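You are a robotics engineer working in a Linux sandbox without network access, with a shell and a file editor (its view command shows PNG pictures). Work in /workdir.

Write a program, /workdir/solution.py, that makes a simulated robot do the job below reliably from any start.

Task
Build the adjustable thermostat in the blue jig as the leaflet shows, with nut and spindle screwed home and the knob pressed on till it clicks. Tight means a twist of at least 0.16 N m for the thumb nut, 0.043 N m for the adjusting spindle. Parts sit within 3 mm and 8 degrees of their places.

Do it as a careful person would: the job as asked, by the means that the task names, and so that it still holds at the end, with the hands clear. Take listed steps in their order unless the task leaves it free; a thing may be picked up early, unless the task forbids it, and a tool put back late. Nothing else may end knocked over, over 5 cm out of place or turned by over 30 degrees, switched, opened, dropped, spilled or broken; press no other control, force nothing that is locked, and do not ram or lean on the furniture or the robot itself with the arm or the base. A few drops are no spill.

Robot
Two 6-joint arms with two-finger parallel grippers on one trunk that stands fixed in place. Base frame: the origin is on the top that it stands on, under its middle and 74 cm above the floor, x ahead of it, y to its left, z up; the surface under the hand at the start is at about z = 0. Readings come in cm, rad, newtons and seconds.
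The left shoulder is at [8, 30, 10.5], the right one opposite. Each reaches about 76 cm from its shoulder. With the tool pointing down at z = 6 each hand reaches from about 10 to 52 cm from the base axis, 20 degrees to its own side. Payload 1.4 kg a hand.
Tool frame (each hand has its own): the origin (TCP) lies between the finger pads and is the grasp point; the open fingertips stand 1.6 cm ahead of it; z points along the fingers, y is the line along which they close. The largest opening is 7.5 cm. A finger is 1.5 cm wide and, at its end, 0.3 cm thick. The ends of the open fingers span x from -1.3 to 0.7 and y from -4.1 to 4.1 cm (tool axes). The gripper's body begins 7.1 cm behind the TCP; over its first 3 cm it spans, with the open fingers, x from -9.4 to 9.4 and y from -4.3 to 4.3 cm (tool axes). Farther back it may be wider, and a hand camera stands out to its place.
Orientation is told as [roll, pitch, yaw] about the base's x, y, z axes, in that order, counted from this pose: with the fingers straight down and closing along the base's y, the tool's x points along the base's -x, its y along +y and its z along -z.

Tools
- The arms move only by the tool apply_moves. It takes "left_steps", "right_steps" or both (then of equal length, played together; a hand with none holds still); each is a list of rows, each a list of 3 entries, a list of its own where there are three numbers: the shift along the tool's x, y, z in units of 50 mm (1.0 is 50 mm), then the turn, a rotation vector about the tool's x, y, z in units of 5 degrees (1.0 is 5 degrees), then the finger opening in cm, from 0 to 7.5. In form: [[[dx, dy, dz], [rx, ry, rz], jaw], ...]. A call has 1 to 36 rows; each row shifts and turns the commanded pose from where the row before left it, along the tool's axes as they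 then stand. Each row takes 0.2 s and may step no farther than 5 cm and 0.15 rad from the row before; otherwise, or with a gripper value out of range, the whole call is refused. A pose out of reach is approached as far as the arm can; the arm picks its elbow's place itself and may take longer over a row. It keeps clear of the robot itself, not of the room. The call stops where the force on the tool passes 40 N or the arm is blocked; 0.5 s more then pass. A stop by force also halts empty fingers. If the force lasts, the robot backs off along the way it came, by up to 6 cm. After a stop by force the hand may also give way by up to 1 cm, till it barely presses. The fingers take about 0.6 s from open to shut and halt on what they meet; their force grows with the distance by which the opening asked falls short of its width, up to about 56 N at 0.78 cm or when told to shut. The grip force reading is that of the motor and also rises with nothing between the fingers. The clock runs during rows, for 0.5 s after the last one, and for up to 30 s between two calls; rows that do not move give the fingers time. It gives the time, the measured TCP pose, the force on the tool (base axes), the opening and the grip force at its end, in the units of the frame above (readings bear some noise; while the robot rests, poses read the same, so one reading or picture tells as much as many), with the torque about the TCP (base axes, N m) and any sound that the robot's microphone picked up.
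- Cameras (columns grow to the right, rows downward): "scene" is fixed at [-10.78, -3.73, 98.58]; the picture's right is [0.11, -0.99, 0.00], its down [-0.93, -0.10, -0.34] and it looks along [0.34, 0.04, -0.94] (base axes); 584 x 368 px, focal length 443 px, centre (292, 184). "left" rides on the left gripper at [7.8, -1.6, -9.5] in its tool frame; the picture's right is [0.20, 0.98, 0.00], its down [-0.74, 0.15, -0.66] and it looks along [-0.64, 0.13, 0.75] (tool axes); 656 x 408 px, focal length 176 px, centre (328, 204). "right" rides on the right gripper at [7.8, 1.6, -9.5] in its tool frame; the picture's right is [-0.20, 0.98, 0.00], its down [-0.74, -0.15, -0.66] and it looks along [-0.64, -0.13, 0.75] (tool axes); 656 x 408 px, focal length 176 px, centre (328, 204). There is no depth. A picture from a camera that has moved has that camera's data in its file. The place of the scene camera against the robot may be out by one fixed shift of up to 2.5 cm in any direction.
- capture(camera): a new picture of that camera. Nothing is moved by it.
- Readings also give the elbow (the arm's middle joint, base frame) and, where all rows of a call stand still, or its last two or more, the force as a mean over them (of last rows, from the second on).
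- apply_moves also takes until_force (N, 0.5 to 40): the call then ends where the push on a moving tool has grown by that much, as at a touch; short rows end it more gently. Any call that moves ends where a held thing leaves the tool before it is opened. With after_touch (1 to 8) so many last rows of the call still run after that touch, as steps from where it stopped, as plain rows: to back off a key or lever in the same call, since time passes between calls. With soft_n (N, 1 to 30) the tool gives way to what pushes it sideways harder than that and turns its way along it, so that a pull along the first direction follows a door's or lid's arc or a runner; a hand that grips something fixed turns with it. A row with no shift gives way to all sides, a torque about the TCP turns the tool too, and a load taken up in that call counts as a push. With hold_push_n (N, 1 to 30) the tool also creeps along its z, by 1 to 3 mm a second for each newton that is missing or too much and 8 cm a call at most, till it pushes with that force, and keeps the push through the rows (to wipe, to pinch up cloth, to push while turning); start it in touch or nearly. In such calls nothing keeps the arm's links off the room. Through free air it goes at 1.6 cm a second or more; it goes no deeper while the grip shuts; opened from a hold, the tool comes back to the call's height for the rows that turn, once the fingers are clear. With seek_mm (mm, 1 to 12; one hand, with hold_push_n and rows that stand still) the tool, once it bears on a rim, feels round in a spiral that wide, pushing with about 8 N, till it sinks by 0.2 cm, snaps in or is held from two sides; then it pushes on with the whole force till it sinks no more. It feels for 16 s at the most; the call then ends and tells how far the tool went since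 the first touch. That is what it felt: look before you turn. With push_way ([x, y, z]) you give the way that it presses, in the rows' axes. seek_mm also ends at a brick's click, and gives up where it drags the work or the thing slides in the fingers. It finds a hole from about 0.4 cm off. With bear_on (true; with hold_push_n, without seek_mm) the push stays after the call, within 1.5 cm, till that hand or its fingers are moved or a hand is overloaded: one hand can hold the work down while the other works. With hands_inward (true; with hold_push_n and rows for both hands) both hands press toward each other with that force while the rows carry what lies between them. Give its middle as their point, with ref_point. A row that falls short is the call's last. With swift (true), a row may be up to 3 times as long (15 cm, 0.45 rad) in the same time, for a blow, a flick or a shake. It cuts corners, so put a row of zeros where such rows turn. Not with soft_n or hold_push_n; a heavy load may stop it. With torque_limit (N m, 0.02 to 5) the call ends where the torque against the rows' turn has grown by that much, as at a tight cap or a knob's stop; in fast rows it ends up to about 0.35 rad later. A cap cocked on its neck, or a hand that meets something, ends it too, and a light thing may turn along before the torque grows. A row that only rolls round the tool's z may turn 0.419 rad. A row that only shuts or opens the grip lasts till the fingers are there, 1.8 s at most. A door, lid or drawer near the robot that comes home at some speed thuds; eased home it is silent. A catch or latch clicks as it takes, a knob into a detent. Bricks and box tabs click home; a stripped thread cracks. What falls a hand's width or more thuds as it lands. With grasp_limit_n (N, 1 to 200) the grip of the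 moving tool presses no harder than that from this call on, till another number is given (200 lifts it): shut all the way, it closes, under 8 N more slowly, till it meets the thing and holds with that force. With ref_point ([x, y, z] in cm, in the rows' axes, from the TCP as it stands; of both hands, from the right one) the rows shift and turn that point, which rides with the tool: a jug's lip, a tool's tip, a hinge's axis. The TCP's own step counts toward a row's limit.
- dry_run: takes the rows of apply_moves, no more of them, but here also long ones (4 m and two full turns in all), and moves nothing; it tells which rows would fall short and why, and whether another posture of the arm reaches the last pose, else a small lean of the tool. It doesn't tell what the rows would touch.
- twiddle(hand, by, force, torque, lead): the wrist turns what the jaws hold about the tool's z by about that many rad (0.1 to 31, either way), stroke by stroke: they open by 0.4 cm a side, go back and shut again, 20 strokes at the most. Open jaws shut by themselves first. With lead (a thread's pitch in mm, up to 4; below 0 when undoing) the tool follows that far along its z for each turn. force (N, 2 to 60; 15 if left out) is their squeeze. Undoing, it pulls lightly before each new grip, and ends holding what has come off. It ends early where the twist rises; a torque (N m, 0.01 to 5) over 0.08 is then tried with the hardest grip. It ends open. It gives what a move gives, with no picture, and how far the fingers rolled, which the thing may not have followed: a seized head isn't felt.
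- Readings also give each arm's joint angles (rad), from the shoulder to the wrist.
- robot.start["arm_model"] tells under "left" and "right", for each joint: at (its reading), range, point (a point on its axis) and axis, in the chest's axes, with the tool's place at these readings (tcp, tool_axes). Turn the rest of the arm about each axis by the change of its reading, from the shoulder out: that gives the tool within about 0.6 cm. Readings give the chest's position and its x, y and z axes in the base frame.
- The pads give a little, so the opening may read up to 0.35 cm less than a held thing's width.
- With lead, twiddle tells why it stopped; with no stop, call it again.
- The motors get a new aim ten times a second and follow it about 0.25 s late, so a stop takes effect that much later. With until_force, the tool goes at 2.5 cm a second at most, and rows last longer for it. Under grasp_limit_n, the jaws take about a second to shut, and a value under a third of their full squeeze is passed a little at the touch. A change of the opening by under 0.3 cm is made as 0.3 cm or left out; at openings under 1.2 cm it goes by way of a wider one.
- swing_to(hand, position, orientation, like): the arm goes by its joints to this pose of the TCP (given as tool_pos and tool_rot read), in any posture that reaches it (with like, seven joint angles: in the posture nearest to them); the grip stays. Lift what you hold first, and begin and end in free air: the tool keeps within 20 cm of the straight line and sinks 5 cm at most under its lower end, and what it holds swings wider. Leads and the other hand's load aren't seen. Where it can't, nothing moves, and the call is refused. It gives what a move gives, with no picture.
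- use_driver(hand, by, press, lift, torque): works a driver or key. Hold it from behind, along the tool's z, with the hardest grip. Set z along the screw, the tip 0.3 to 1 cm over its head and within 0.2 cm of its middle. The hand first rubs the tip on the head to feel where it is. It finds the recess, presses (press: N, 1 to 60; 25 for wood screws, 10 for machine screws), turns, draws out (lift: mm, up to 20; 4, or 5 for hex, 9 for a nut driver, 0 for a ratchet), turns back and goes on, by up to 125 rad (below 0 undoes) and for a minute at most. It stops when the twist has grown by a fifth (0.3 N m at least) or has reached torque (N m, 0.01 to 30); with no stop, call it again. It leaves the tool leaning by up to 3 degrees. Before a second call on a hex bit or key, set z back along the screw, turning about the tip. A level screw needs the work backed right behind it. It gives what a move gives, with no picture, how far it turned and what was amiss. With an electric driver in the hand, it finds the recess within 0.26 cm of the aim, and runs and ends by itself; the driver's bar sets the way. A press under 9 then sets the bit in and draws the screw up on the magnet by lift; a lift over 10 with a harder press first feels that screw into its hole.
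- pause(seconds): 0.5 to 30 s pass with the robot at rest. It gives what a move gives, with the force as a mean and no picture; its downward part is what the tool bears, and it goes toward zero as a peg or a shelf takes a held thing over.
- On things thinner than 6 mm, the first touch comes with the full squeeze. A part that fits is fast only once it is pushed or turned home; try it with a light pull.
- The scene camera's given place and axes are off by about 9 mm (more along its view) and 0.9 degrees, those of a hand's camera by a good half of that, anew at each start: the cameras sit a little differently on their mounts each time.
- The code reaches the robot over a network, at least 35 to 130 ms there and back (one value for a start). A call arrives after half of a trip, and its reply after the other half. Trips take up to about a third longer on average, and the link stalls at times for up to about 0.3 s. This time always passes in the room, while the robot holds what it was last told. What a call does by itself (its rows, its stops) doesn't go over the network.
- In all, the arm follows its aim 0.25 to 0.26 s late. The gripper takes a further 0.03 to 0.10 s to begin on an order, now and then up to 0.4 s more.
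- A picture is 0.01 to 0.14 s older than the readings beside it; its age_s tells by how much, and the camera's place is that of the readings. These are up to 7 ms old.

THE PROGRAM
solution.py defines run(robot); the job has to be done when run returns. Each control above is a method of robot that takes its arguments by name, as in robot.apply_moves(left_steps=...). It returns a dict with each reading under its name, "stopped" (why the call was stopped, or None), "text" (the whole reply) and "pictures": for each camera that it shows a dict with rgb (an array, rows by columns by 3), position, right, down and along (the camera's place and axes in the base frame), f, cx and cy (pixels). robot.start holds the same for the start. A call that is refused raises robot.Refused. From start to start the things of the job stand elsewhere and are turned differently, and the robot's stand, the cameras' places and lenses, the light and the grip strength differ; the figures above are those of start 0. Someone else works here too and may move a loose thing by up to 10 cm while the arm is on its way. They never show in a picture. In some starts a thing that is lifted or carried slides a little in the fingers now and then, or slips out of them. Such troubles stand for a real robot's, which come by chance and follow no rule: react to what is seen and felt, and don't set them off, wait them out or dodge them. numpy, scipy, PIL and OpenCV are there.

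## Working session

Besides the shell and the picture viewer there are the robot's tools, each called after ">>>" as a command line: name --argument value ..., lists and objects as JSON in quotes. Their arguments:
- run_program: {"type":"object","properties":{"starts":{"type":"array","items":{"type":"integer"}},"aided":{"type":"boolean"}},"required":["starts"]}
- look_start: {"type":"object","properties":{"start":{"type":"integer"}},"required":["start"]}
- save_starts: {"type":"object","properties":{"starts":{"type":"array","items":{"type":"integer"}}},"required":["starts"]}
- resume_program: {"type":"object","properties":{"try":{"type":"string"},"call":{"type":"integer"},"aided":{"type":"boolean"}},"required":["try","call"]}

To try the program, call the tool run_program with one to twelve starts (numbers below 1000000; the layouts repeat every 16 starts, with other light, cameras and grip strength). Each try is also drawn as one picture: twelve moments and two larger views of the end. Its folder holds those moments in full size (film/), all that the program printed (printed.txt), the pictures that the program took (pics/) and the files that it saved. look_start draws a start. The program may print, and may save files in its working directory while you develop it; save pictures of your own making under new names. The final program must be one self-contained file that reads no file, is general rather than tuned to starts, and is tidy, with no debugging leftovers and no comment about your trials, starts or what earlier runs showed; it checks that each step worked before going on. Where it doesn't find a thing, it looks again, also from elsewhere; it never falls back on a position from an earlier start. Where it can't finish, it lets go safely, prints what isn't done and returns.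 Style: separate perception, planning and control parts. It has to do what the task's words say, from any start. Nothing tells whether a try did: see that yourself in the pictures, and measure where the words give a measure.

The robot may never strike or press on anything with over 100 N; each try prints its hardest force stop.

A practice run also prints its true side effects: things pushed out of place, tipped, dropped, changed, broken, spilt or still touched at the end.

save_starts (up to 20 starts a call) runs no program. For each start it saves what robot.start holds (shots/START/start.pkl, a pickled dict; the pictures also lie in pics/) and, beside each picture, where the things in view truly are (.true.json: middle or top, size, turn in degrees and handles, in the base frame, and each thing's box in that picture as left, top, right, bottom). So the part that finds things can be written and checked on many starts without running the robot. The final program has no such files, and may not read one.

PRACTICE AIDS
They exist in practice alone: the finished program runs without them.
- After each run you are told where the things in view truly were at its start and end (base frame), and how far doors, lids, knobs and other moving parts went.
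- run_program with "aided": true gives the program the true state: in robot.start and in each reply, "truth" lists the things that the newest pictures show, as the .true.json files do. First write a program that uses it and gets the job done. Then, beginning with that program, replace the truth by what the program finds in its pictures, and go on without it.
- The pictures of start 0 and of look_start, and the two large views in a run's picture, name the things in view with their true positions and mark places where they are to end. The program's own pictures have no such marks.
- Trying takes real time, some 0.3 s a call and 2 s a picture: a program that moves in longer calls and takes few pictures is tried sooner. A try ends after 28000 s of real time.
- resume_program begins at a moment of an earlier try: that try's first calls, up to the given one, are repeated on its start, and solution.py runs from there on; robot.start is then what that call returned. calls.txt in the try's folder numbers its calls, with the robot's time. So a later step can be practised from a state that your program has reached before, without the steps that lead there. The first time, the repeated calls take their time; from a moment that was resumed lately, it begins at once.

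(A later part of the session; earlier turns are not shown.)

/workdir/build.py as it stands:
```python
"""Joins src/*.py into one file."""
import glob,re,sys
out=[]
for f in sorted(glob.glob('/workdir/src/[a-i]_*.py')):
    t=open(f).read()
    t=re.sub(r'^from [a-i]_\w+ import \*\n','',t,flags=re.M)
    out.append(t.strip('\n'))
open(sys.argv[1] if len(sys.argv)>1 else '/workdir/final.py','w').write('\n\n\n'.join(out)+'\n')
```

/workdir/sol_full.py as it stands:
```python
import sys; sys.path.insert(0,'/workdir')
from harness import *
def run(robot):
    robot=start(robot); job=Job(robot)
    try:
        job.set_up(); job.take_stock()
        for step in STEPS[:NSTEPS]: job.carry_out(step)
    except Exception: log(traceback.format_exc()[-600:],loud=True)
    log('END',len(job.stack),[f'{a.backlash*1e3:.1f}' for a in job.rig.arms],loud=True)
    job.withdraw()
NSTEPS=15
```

```bash
cd /workdir && wc -l o1.txt o2.txt; cat o1.txt o2.txt | sed 's/fallen_//; s/\.pkl//; s/_start/s/; s/  */ /g' | cut -d'|' -f1-3 | cut -c1-140
```

```text
   58 o1.txt
   53 o2.txt
  111 total

031s1/1353_tube 6 4s T[32.6, 6.1, 0.4] 90 | 1.35 [33.1 6.2 0.4] 90 | 0.85 [33.1 6.3 0.4] 90 
031s4/1545_tube 7 8s T[21.9, 11.6, 2.3] 90 | 1.17 [21.9 11.8 2.4] 90 | 1.00 [21.4 21.5 0.4] 90 
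031s6/1598_tube 3 2s T[13.6, -12.0, 0.4] 90 | 1.36 [ 12.9 -12.2 0.4] 90 | 0.72 [ 12.6 -11.7 1. ] 0 
031s7/2065_tube 8 7s T[28.5, 5.5, 0.4] 90 | 1.36 [29.1 5.9 0.4] 90 | 0.46 [23.9 0.1 3.2] 12 
032s2/2650_tube 6 4s T[17.2, 19.9, 0.4] 90 | 1.19 [17.9 19.9 0.7] 88 | 0.65 [18.3 20.3 1. ] 0 
032s3/1352_tube 6 5s T[15.2, 7.2, 0.4] 90 | 0.99 [15.5 7.4 0.4] 90 | 0.93 [15.6 8.4 1. ] 0 
031s1/930_knob 7 5s T[20.7, -3.4, 0.9] 180 | 1.60 [21. -3.3 0.9] 180 | 1.41 [21. -3.3 0.9] 0 
031s1/940_knob 9 5s T[20.7, -3.4, 0.9] 180 | 1.60 [21. -3.3 0.9] 180 | 1.41 [21. -3.3 0.9] 0 
031s1/950_knob 11 6s T[20.7, -3.4, 0.9] 180 | 1.60 [21. -3.3 0.9] 180 | 1.41 [21. -3.3 0.9] 0 
031s4/1042_knob 8 6s T[28.0, -2.7, 2.5] 0 | 1.21 [28. -2.7 2.4] 4 | 1.02 [27.9 -2.6 2.4] 180 
031s4/1083_knob 14 9s T[28.0, -2.7, 2.5] 0 | 1.17 [28. -2.6 2.5] 4 | 0.90 [28. -2.6 2.2] 173 
031s4/1124_knob 20 11s T[28.0, -2.7, 2.5] 0 | 1.16 [28. -2.7 2.4] 4 | 0.76 [28. -2.5 2.4] 180 
031s7/1388_knob 9 15s T[22.4, -0.3, 3.1] 89 | 0.79 [ 28.5 -10.3 1.8] 142 | 0.71 [ 28.4 -10.7 1.4] 42 
031s7/1428_knob 15 24s T[22.4, -0.3, 3.1] 89 | 0.70 [23.3 0.1 3.3] 11 | 0.40 [23.3 0.1 3. ] 171 
031s7/1470_knob 21 26s T[22.4, -0.3, 3.1] 89 | 0.63 [26.5 -9. 0.8] 180 | 0.58 [23.2 0.1 3.1] 0 
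032s2/1256_knob 5 6s T[32.2, 8.3, 1.2] 89 | 0.85 [33.2 8.4 0.9] 0 | 0.74 [33. 8.4 0.8] 180 
032s2/1265_knob 7 6s T[32.2, 8.3, 1.2] 89 | 0.70 [33.2 8.6 0.8] 0 | 0.68 [23.3 13.1 2.6] 39 
032s2/1289_knob 11 14s T[32.2, 8.3, 1.2] 89 | 1.07 [32.7 8.3 1.3] 90 | 0.85 [32.9 8.4 0.9] 180 
032s2/1533_knob 32 24s T[32.2, 8.3, 1.2] 89 | 1.16 [32.8 8.4 1.3] 90 | 1.15 [32.9 8.3 0.9] 180 
032s2/1537_knob 33 27s T[32.2, 8.3, 1.2] 89 | 1.31 [32.8 8.2 1.3] 90 | 1.15 [32.9 8.3 0.9] 180 
032s2/1541_knob 34 29s T[32.2, 8.3, 1.2] 89 | 1.26 [32.8 8.2 1.3] 90 | 1.15 [32.9 8.3 0.9] 180 
032s2/1699_knob 8 6s T[27.3, -3.1, 0.9] 180 | 1.47 [28. -3.2 0.8] 180 | 1.41 [28.2 -3.3 0.9] 0 
032s2/1709_knob 10 6s T[27.3, -3.1, 0.9] 180 | 1.46 [28. -3.1 0.9] 180 | 1.41 [28.2 -3.2 0.9] 0 
032s2/1718_knob 12 7s T[27.3, -3.1, 0.9] 180 | 1.46 [28. -3.1 0.9] 180 | 1.41 [28.2 -3.3 0.9] 0 
032s2/1791_knob 7 5s T[27.3, -3.1, 0.9] 180 | 1.43 [27.9 -3.2 0.8] 180 | 1.19 [28.1 -3. 0.9] 0 
032s3/1540_knob 8 10s T[29.2, -2.6, 1.2] 89 | 1.40 [29.4 -2.7 1.3] 90 | 1.07 [29.4 -2.6 0.9] 180 
032s3/1549_knob 10 11s T[29.2, -2.6, 1.2] 89 | 1.40 [29.4 -2.7 1.3] 90 | 1.07 [29.4 -2.6 0.9] 180 
032s3/1558_knob 12 13s T[29.2, -2.6, 1.2] 89 | 1.40 [29.4 -2.7 1.3] 90 | 1.07 [29.4 -2.6 0.9] 180 
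032s3/1762_knob 8 9s T[28.7, -2.7, 1.2] 89 | 1.45 [28.8 -2.8 1.3] 90 | 1.14 [28.9 -2.6 0.9] 180 
032s3/1771_knob 10 9s T[28.7, -2.7, 1.2] 89 | 1.45 [28.8 -2.8 1.3] 90 | 1.14 [28.9 -2.6 0.9] 180 
032s3/1901_knob 8 12s T[28.8, -2.5, 1.2] 90 | 1.05 [28.8 -2.4 1.3] 90 | 0.82 [28.9 -2.4 1.3] 90 
032s3/1909_knob 10 14s T[28.8, -2.5, 1.2] 90 | 1.30 [28.9 -2.5 1.3] 90 | 0.90 [28.7 -2.5 1.3] 90 
032s3/1918_knob 12 17s T[28.8, -2.5, 1.2] 90 | 1.30 [28.9 -2.5 1.3] 90 | 0.90 [28.7 -2.5 1.3] 90 
032s3/2169_knob 36 29s T[28.8, -2.5, 1.2] 90 | 1.33 [28.8 -2.4 1.3] 90 | 1.31 [28.9 -2.6 0.9] 180 
032s3/2183_knob 39 37s T[28.8, -2.5, 1.2] 90 | 1.07 [28.8 -2.3 1.3] 90 | 1.03 [29. -2.6 0.9] 180 
032s3/2195_knob 41 41s T[28.8, -2.5, 1.2] 90 | 1.04 [28.8 -2.5 1.3] 90 | 0.99 [28.7 -2.2 1.3] 90 
032s3/2268_knob 12 15s T[28.8, -2.5, 1.2] 90 | 1.20 [28.8 -2.5 1.3] 90 | 1.18 [28.9 -2.6 1.3] 90 
032s3/2273_knob 13 16s T[28.8, -2.5, 1.2] 90 | 1.20 [28.8 -2.5 1.3] 90 | 1.18 [28.9 -2.6 1.3] 90 
032s3/2277_knob 14 17s T[28.8, -2.5, 1.2] 90 | 1.20 [28.8 -2.5 1.3] 90 | 1.18 [28.9 -2.6 1.3] 90 
032s3/2371_knob 8 9s T[28.5, -2.1, 1.2] 89 | 1.36 [28.7 -2.2 1.3] 90 | 1.20 [28.5 -1.9 1.3] 90 
032s3/2381_knob 10 13s T[28.5, -2.1, 1.2] 89 | 1.41 [28.7 -2.2 1.3] 90 | 1.08 [28.8 -2. 1.3] 90 
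032s3/2390_knob 12 18s T[28.5, -2.1, 1.2] 89 | 1.12 [28.8 -2.2 1.3] 90 | 0.92 [28.8 -2. 0.9] 180 
032s3/2611_knob 34 33s T[28.5, -2.1, 1.2] 89 | 1.55 [28.6 -2.2 1.3] 90 | 1.00 [28.8 -2.1 0.9] 180 
032s3/2738_knob 8 9s T[29.9, -2.4, 1.2] 89 | 1.24 [30.1 -2.6 1.3] 90 | 1.13 [30.2 -2.2 0.9] 180 
032s3/2748_knob 10 11s T[29.9, -2.4, 1.2] 89 | 1.13 [30.2 -2.2 0.9] 180 | 1.10 [29.9 -2.4 1.3] 90 
032s3/2758_knob 12 12s T[29.9, -2.4, 1.2] 89 | 1.19 [29.9 -2.5 1.3] 90 | 1.14 [30.2 -2.2 0.9] 180 
032s3/2965_knob 7 2s T[13.9, 6.9, 0.9] 180 | 1.39 [14. 7. 0.9] 0 | 1.24 [14.1 7. 0.9] 180 
031s1/488_bridge 7 16s T[22.7, 2.8, 1.2] 158 | 1.17 [22.9 2.8 1.2] 157 | 1.04 [23. 2.8 1.2] 159 
031s1/503_bridge 10 18s T[22.7, 2.8, 1.2] 158 | 1.31 [22.9 2.8 1.2] 158 | 1.24 [22.9 2.8 1.2] 157 
031s1/511_bridge 12 18s T[22.7, 2.8, 1.2] 158 | 1.36 [23. 2.8 1.2] 158 | 1.22 [22.9 2.8 1.2] 158 
031s4/530_bridge 10 7s T[24.0, 11.0, 2.6] 0 | 1.50 [24. 11.1 2.6] 1 | 1.17 [24.2 10.5 2.6] 1 
031s4/570_bridge 16 7s T[24.0, 11.0, 2.6] 0 | 1.44 [24. 11. 2.5] 0 | 1.17 [24.2 10.5 2.5] 0 
031s4/610_bridge 22 9s T[24.0, 11.0, 2.6] 0 | 1.44 [24. 11. 2.5] 0 | 1.17 [24.2 10.5 2.5] 0 
031s6/542_bridge 9 7s T[35.1, -3.5, 0.4] 180 | 1.21 [34.4 -3.5 0.4] 180 | 1.08 [34.4 -3.5 0.4] 180 
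031s7/731_bridge 3 5s T[33.3, 10.0, 0.4] 180 | 1.23 [33.9 10.6 0.3] 180 | 0.97 [34. 10.6 0.4] 180 
032s1/348_bridge 5 1s T[15.6, 15.3, 0.4] 0 | 1.35 [15.8 15.4 0.3] 0 | 1.11 [15.9 15.4 0.4] 0 
032s4/6298_bridge 4 3s T[14.7, -4.5, 0.4] 0 | 1.54 [14.6 -4.5 0.4] 0 | 1.19 [14.8 -4.4 0.4] 172 

031s1/1205_copper 7 10s T[20.8, 5.5, 0.2] 173 | 0.73 [21.1 5.6 0.2] 0 | 0.63 [22.1 5. 1.3] 157 
031s1/1213_copper 9 18s T[20.8, 5.5, 0.2] 173 | 1.07 [21.1 5.5 0.1] 177 | 0.75 [21.1 5.5 0.2] 0 
031s1/1223_copper 11 24s T[20.8, 5.5, 0.2] 173 | 0.75 [21.2 5.6 0.2] 173 | 0.60 [21.1 5.6 0.5] 7 
031s4/1418_copper 5 2s T[23.0, 18.6, 1.7] 29 | 1.29 [23.1 18.8 1.9] 24 | 1.22 [23.1 18.8 1.7] 159 
031s4/1431_copper 8 6s T[23.0, 18.6, 1.7] 29 | 1.24 [23.1 18.6 1.5] 153 | 1.24 [23.1 18.8 1.8] 27 
031s4/1440_copper 10 5s T[23.0, 18.6, 1.7] 29 | 1.25 [23.1 18.6 1.5] 153 | 1.23 [23.1 18.8 1.7] 27 
031s6/1444_copper 4 2s T[33.4, 1.9, 0.2] 0 | 1.39 [32.6 2.1 0.2] 0 | 1.25 [32.5 2. 0.1] 178 
031s6/1452_copper 6 4s T[33.4, 1.9, 0.2] 0 | 1.42 [32.6 2. 0.2] 0 | 1.24 [32.6 2. 0.1] 177 
031s6/1460_copper 8 4s T[33.4, 1.9, 0.2] 0 | 1.42 [32.6 2. 0.2] 0 | 1.21 [32.6 2. 0. ] 179 
031s7/1929_copper 5 1s T[20.8, 13.3, 0.2] 0 | 1.19 [21.4 13.8 0.6] 171 | 1.17 [21.4 13.7 0.5] 1 
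031s7/1938_copper 7 3s T[20.8, 13.3, 0.2] 0 | 1.36 [21.4 13.6 0.2] 0 | 1.21 [21.4 13.6 0.1] 177 
031s7/1946_copper 9 5s T[20.8, 13.3, 0.2] 0 | 1.39 [21.4 13.6 0.2] 0 | 1.24 [21.4 13.7 0.1] 177 
032s1/1628_copper 2 1s T[40.8, -3.1, 0.2] 0 | 1.32 [40.9 -3.2 0.1] 177 | 1.31 [40.9 -3.2 0.2] 0 
032s1/1641_copper 4 2s T[40.8, -3.1, 0.2] 0 | 1.46 [40.9 -3.2 0.2] 0 | 1.23 [40.9 -3.2 0.1] 178 
032s4/320_copper 4 4s T[32.3, 13.5, 0.1] 178 | 1.41 [32.4 13.5 0.1] 177 | 1.26 [32.4 13.6 0.2] 0 
032s4/834_copper 5 2s T[35.8, 9.2, 0.1] 178 | 1.20 [35.8 9.1 0.1] 177 | 1.12 [36. 9.1 0.2] 0 
032s4/842_copper 7 7s T[35.8, 9.2, 0.1] 178 | 1.21 [35.8 9.1 0.1] 178 | 1.04 [35.9 9.1 0.2] 0 
032s4/976_copper 6 4s T[34.5, 13.6, 0.2] 0 | 1.36 [34.5 13.6 0.2] 0 | 1.17 [34.5 13.6 0.1] 178 
032s4/1156_copper 7 2s T[34.6, 13.5, 0.2] 0 | 1.33 [34.6 13.5 0.2] 0 | 1.30 [34.5 13.5 0.1] 178 
032s4/1165_copper 9 3s T[34.6, 13.5, 0.2] 0 | 1.42 [34.6 13.5 0.2] 0 | 1.29 [34.6 13.5 0.1] 178 
032s4/1173_copper 11 4s T[34.6, 13.5, 0.2] 0 | 1.40 [34.6 13.5 0.2] 0 | 1.23 [34.6 13.5 0. ] 178 
032s4/1371_copper 5 3s T[34.7, 13.6, 0.2] 0 | 1.44 [34.8 13.6 0.2] 0 | 1.32 [34.6 13.6 0.1] 178 
032s4/1625_copper 6 3s T[35.6, 13.3, 0.2] 0 | 1.46 [35.7 13.2 0.2] 0 | 1.31 [35.6 13.3 0.1] 178 
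032s4/1799_copper 6 2s T[36.2, 12.4, 0.2] 0 | 1.47 [36.2 12.4 0.2] 0 | 1.33 [36.1 12.3 0.1] 178 
032s4/1965_copper 5 1s T[37.1, 10.7, 0.2] 0 | 1.30 [37.1 10.7 0.2] 0 | 1.28 [37. 10.7 0.1] 178 
032s4/1975_copper 7 2s T[37.1, 10.7, 0.2] 0 | 1.42 [37.1 10.7 0.2] 0 | 1.19 [37. 10.8 0.1] 178 
031s1/828_bimetal 4 4s T[20.9, 4.9, 0.4] 0 | 1.51 [21.1 5. 0.3] 0 | 0.82 [21.1 5. -0.3] 179 
031s6/869_bimetal 5 5s T[21.3, 13.5, 0.1] 173 | 1.17 [20.5 13.5 0.1] 173 | 1.12 [20.5 13.7 0.4] 0 
031s6/879_bimetal 7 8s T[21.3, 13.5, 0.1] 173 | 1.16 [20.5 13.5 0.1] 173 | 0.88 [20.6 13.5 0.6] 8 
031s6/887_bimetal 9 8s T[21.3, 13.5, 0.1] 173 | 1.21 [20.5 13.5 0.1] 173 | 0.90 [20.6 13.4 0.6] 8 
032s3/316_bimetal 7 3s T[17.1, 7.3, 0.1] 173 | 1.43 [17.4 7.4 0.1] 173 | 1.16 [17.4 7.4 0.4] 0 
032s3/1015_bimetal 6 1s T[12.0, 9.6, 0.4] 0 | 1.40 [12.3 9.7 0.3] 0 | 1.35 [12.4 9.8 0.1] 173 
032s3/1024_bimetal 8 2s T[12.0, 9.6, 0.4] 0 | 1.43 [12.4 9.8 0.3] 0 | 1.16 [12.2 9.7 0.1] 174 
032s4/2391_bimetal 4 1s T[11.9, -0.5, 0.1] 173 | 1.37 [11.8 -0.4 0.1] 173 | 1.34 [11.8 -0.4 0.4] 0 
032s4/2401_bimetal 6 8s T[11.9, -0.5, 0.1] 173 | 1.34 [11.8 -0.4 0.1] 173 | 0.99 [11.8 -0.5 0.4] 0 
032s4/2551_bimetal 10 7s T[14.4, 25.3, 0.1] 173 | 1.33 [14.4 25.4 0.1] 173 | 1.03 [14.4 25.4 0.4] 1 
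032s4/5915_bimetal 6 2s T[12.7, 19.0, 0.4] 0 | 1.52 [12.7 19.1 0.4] 0 | 1.13 [12.7 19.1 0.1] 173 
032s4/6056_bimetal 5 2s T[21.4, 21.4, 0.4] 0 | 1.17 [21.4 21.5 0.4] 0 | 0.99 [21.4 21.4 0.1] 173 
032s4/6158_bimetal 5 2s T[18.5, 24.0, 0.4] 0 | 1.43 [18.5 24.1 0.3] 0 | 1.12 [18.4 24.1 0.1] 173 
031s1/617_nut 6 4s T[32.1, -5.6, 0.6] 0 | 1.41 [32.4 -5.6 0.6] 0 | 1.26 [32.5 -5.7 0.6] 180 
031s1/629_nut 8 5s T[32.1, -5.6, 0.6] 0 | 1.41 [32.4 -5.6 0.6] 0 | 1.15 [32.4 -5.6 0.6] 180 
031s1/638_nut 10 6s T[32.1, -5.6, 0.6] 0 | 1.41 [32.4 -5.6 0.6] 0 | 1.07 [32.4 -5.6 0.7] 180 
031s4/728_nut 7 4s T[28.8, 4.0, 0.6] 180 | 1.62 [28.8 4.1 0.6] 180 | 1.41 [28.7 4.2 0.6] 0 
031s4/737_nut 9 4s T[28.8, 4.0, 0.6] 180 | 1.61 [28.8 4.1 0.6] 180 | 1.41 [28.8 4.1 0.6] 0 
031s4/746_nut 11 5s T[28.8, 4.0, 0.6] 180 | 1.61 [28.8 4.1 0.6] 180 | 1.41 [28.8 4.1 0.5] 0 
031s6/634_nut 6 4s T[35.0, -2.0, 1.0] 156 | 1.27 [34.3 -1.9 1.1] 156 | 1.06 [34.4 -2. 0.7] 26 
031s6/644_nut 8 7s T[35.0, -2.0, 1.0] 156 | 1.35 [34.3 -1.9 1.1] 156 | 1.09 [34.3 -2. 0.8] 24 
031s6/652_nut 10 7s T[35.0, -2.0, 1.0] 156 | 1.35 [34.3 -1.9 1.1] 156 | 1.11 [34.3 -2. 0.8] 24 
031s7/886_nut 8 2s T[13.3, -11.9, 0.6] 180 | 0.81 [ 14.5 -11. 1.2] 90 | 0.79 [ 14.4 -10.8 1.2] 90 
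031s7/898_nut 10 3s T[13.3, -11.9, 0.6] 180 | 0.48 [ 14.6 -11.4 1.2] 90 | 0.42 [ 14.6 -11.2 1.2] 90 
032s1/1439_nut 7 3s T[36.1, -8.0, 1.1] 90 | 1.45 [36.3 -8.1 1.2] 90 | 0.98 [36.6 -8.2 0.6] 0 
032s4/2180_nut 6 2s T[29.5, 12.8, 1.1] 90 | 1.30 [29.5 12.8 1.2] 90 | 0.92 [29.6 13.1 1.2] 90 
```

```bash
cd /workdir && cp sol_full.py solution.py && python3 build.py final.py && ./py -c "import final; print('ok')" 2>&1 | tail -1
```

```text
ok
```

>>> run_program --starts '[39,33,34,35]' --aided true

```text
start 39: the program ran to its end; ended at 2522 s after 3645 calls; force stops 0; side effects: none; picture: runs/033_start39/film.png
truly, at the start (base frame, cm): thermostat bracket middle [11.8, 5.9, 2.1], turned -4.0 degrees; bimetal strip middle [19.5, 20.5, 1.8], turned -84.0 degrees; ceramic push pin middle [37.0, 1.1, 0.7], turned -6.0 degrees; square ceramic tube middle [33.6, 14.5, 1.0], turned -137.0 degrees; ceramic spacer middle [20.5, -14.6, 2.7], turned -90.0 degrees; copper contact blade middle [23.2, 19.8, 1.6], turned -91.0 degrees; ceramic spacer middle [29.3, -22.0, 1.9], turned -92.0 degrees; brass contact blade middle [28.6, 21.5, 1.4], turned -90.0 degrees; ceramic spacer middle [23.7, -18.7, 1.9], turned -119.0 degrees; steel bridge middle [34.2, 22.0, 1.8], turned -86.0 degrees; washer middle [30.6, -16.8, 1.7], turned -107.0 degrees; red stop ring middle [25.3, -23.4, 2.6], turned -90.0 degrees; thumb nut middle [40.6, -19.8, 0.6], turned -171.0 degrees; adjusting spindle middle [16.5, -24.5, 0.9], turned 51.0 degrees; black knob middle [19.8, -32.4, 0.9], turned -50.0 degrees; stiff-lead thermostat middle [32.6, -41.2, 4.7], turned -84.0 degrees
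truly, at the end (base frame, cm): thermostat bracket middle [22.5, 1.0, 4.0], turned -90.0 degrees; bimetal strip middle [22.6, 1.3, 2.8], turned -88.0 degrees; ceramic push pin middle [22.6, -1.0, 3.2], turned 123.0 degrees; ceramic spacer middle [22.5, 3.1, 2.8], turned -43.0 degrees; copper contact blade middle [22.5, 2.9, 3.3], turned -88.0 degrees; ceramic spacer middle [22.5, 3.2, 3.6], turned 16.0 degrees; brass contact blade middle [22.5, 2.5, 3.8], turned -90.0 degrees; ceramic spacer middle [22.5, 3.1, 4.3], turned -159.0 degrees; steel bridge middle [22.5, 0.7, 5.0], turned -90.0 degrees; red stop ring middle [22.5, 0.4, 7.6], turned -128.0 degrees; thumb nut middle [22.5, 3.1, 5.6], turned 132.0 degrees; adjusting spindle middle [22.5, 0.4, 6.6], turned -45.0 degrees; black knob middle [22.5, 0.4, 8.7], turned -35.0 degrees; stiff-lead thermostat middle [32.6, -41.2, 4.7], turned -84.0 degrees; thermostat leaflet middle [56.1, 3.9, 13.3], turned -86.0 degrees; stiff-lead thermostat middle [26.4, -41.1, 4.7], turned -77.0 degrees
Trying again to fit the washer: the right arm was stopped: stopped in row 2 (right hand): the held thing left the tool; the commanded pose is now the measured one.
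[3631 4238s] END 15 ['1.0', '1.0']

start 33: the program ran to its end; ended at 2782 s after 4218 calls; force stops 0; side effects: none; picture: runs/033_start33/film.png
truly, at the start (base frame, cm): thermostat bracket middle [16.3, 1.2, 2.1], turned -23.0 degrees; bimetal strip middle [26.1, 21.0, 1.8], turned -90.0 degrees; ceramic push pin middle [37.7, -7.9, 0.7], turned 139.0 degrees; square ceramic tube middle [35.8, 18.3, 1.5], turned 12.0 degrees; ceramic spacer middle [30.4, -18.6, 1.9], turned -62.0 degrees; copper contact blade middle [30.9, 22.1, 1.6], turned -90.0 degrees; ceramic spacer middle [25.5, -19.0, 2.7], turned -90.0 degrees; brass contact blade middle [34.2, 20.8, 1.4], turned -90.0 degrees; ceramic spacer middle [25.5, -23.4, 2.7], turned -90.0 degrees; steel bridge middle [38.6, 21.0, 1.8], turned -90.0 degrees; washer middle [35.6, -16.9, 1.7], turned -106.0 degrees; red stop ring middle [30.3, -23.4, 2.6], turned -90.0 degrees; thumb nut middle [43.2, 4.9, 0.6], turned 73.0 degrees; adjusting spindle middle [32.9, -32.9, 0.9], turned 58.0 degrees; black knob middle [42.4, -31.6, 0.9], turned 43.0 degrees; stiff-lead thermostat middle [37.6, -41.2, 4.7], turned -84.0 degrees
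truly, at the end (base frame, cm): thermostat bracket middle [27.5, 1.0, 4.0], turned -91.0 degrees; bimetal strip middle [27.6, 1.2, 2.8], turned -89.0 degrees; ceramic spacer middle [27.5, 3.0, 4.3], turned 118.0 degrees; copper contact blade middle [27.5, 2.8, 3.3], turned -90.0 degrees; ceramic spacer middle [27.5, 3.0, 3.6], turned -13.0 degrees; brass contact blade middle [27.5, 2.3, 3.8], turned -90.0 degrees; ceramic spacer middle [27.6, 3.0, 2.8], turned -16.0 degrees; steel bridge middle [27.5, 0.6, 5.0], turned -90.0 degrees; washer middle [27.4, 3.1, 4.9], turned -159.0 degrees; red stop ring middle [27.5, 0.3, 7.6], turned 59.0 degrees; thumb nut middle [27.5, 3.1, 5.6], turned 9.0 degrees; adjusting spindle middle [27.5, 0.3, 6.6], turned -91.0 degrees; black knob middle [27.5, 0.3, 8.7], turned 102.0 degrees; stiff-lead thermostat middle [37.6, -41.2, 4.7], turned -84.0 degrees; stiff-lead thermostat middle [31.4, -41.1, 4.7], turned -77.0 degrees; stiff-lead thermostat middle [37.6, -47.3, 4.7], turned -103.0 degrees
Trying again to thread the brass on: the brass does not go onto the tube.
Trying again to thread the brass on: the brass does not go onto the tube.
Trying again to fit the brass: the brass does not go onto the tube.
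[4203 4524s] END 15 ['1.0', '1.0']

start 34: the program ran to its end; ended at 2217 s after 3385 calls; force stops 0; side effects: none; picture: runs/033_start34/film.png
truly, at the start (base frame, cm): thermostat bracket middle [12.1, 0.4, 2.1], turned 0.0 degrees; bimetal strip middle [20.4, 25.8, 1.8], turned -90.0 degrees; ceramic push pin middle [37.1, 17.5, 0.7], turned -155.0 degrees; square ceramic tube middle [23.5, 16.0, 1.0], turned -2.0 degrees; ceramic spacer middle [20.5, -9.6, 2.7], turned -90.0 degrees; copper contact blade middle [25.0, 25.7, 1.6], turned -85.0 degrees; ceramic spacer middle [20.5, -14.0, 2.7], turned -90.0 degrees; brass contact blade middle [30.4, 25.8, 1.4], turned -93.0 degrees; steel bridge middle [34.5, 25.4, 1.8], turned -92.0 degrees; washer middle [24.2, -10.8, 1.7], turned -98.0 degrees; thumb nut middle [28.9, -24.8, 0.6], turned -112.0 degrees; adjusting spindle middle [37.2, -16.3, 0.9], turned 143.0 degrees; black knob middle [31.4, 4.2, 0.9], turned -24.0 degrees; stiff-lead thermostat middle [32.6, -36.2, 4.7], turned -84.0 degrees; stiff-lead thermostat middle [32.6, -42.3, 4.7], turned -103.0 degrees; stiff-lead thermostat middle [26.4, -36.1, 4.7], turned -77.0 degrees
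truly, at the end (base frame, cm): thermostat bracket middle [22.5, 6.0, 4.0], turned -90.0 degrees; bimetal strip middle [22.5, 6.3, 2.8], turned -88.0 degrees; ceramic spacer middle [22.5, 8.1, 3.6], turned 40.0 degrees; copper contact blade middle [22.5, 7.8, 3.3], turned -90.0 degrees; ceramic spacer middle [22.5, 8.0, 4.3], turned 72.0 degrees; brass contact blade middle [22.5, 7.4, 3.8], turned -90.0 degrees; ceramic spacer middle [22.5, 8.1, 2.8], turned 64.0 degrees; steel bridge middle [22.4, 5.6, 5.0], turned -90.0 degrees; red stop ring middle [22.4, 5.4, 7.6], turned -162.0 degrees; thumb nut middle [22.5, 8.1, 5.6], turned -106.0 degrees; adjusting spindle middle [22.4, 5.3, 6.6], turned -130.0 degrees; black knob middle [22.4, 5.4, 8.7], turned -40.0 degrees; thermostat leaflet middle [53.8, 11.9, 13.3], turned -96.0 degrees; stiff-lead thermostat middle [32.6, -36.2, 4.7], turned -84.0 degrees; stiff-lead thermostat middle [32.6, -42.3, 4.7], turned -103.0 degrees; stiff-lead thermostat middle [26.4, -36.1, 4.7], turned -77.0 degrees
[3371 4075s] END 15 ['1.0', '1.0']

start 35: the program ran to its end; ended at 2257 s after 3717 calls; force stops 0; side effects: none; picture: runs/033_start35/film.png
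truly, at the start (base frame, cm): thermostat bracket middle [41.6, -24.5, 2.1], turned -58.0 degrees; bimetal strip middle [20.9, 25.6, 1.8], turned -88.0 degrees; square ceramic tube middle [16.5, 0.5, 1.0], turned 48.0 degrees; ceramic spacer middle [20.5, -9.6, 2.7], turned -90.0 degrees; copper contact blade middle [24.6, 26.8, 1.6], turned -86.0 degrees; ceramic spacer middle [27.2, -14.2, 1.9], turned -75.0 degrees; brass contact blade middle [28.2, 26.5, 1.4], turned -90.0 degrees; ceramic spacer middle [20.5, -18.4, 2.7], turned -90.0 degrees; steel bridge middle [34.3, 25.9, 1.8], turned -85.0 degrees; washer middle [25.3, -9.6, 2.5], turned -90.0 degrees; red stop ring middle [25.3, -18.4, 2.6], turned -90.0 degrees; thumb nut middle [14.4, -24.2, 0.6], turned 17.0 degrees; adjusting spindle middle [32.3, 15.4, 0.9], turned 85.0 degrees; black knob middle [9.4, 13.3, 0.9], turned 143.0 degrees; stiff-lead thermostat middle [32.6, -36.2, 4.7], turned -84.0 degrees; stiff-lead thermostat middle [32.6, -42.3, 4.7], turned -103.0 degrees
truly, at the end (base frame, cm): thermostat bracket middle [22.5, 6.0, 4.0], turned -90.0 degrees; bimetal strip middle [22.5, 6.3, 2.8], turned -89.0 degrees; ceramic spacer middle [22.5, 8.1, 2.8], turned 150.0 degrees; copper contact blade middle [22.5, 7.8, 3.3], turned -90.0 degrees; ceramic spacer middle [22.5, 8.1, 3.6], turned -117.0 degrees; brass contact blade middle [22.5, 7.4, 3.8], turned -90.0 degrees; ceramic spacer middle [22.5, 8.1, 4.3], turned -90.0 degrees; steel bridge middle [22.5, 5.7, 5.0], turned -90.0 degrees; red stop ring middle [22.4, 5.4, 7.6], turned -160.0 degrees; thumb nut middle [22.5, 8.1, 5.6], turned -70.0 degrees; adjusting spindle middle [22.5, 5.4, 6.6], turned -41.0 degrees; black knob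 middle [22.5, 5.4, 8.7], turned 112.0 degrees; stiff-lead thermostat middle [32.6, -36.2, 4.7], turned -84.0 degrees; stiff-lead thermostat middle [32.6, -42.3, 4.7], turned -103.0 degrees; stiff-lead thermostat middle [26.4, -36.1, 4.7], turned -77.0 degrees; stiff-lead thermostat middle [26.4, -42.4, 4.7], turned -97.0 degrees
[3702 3786s] END 15 ['1.0', '1.1']
```

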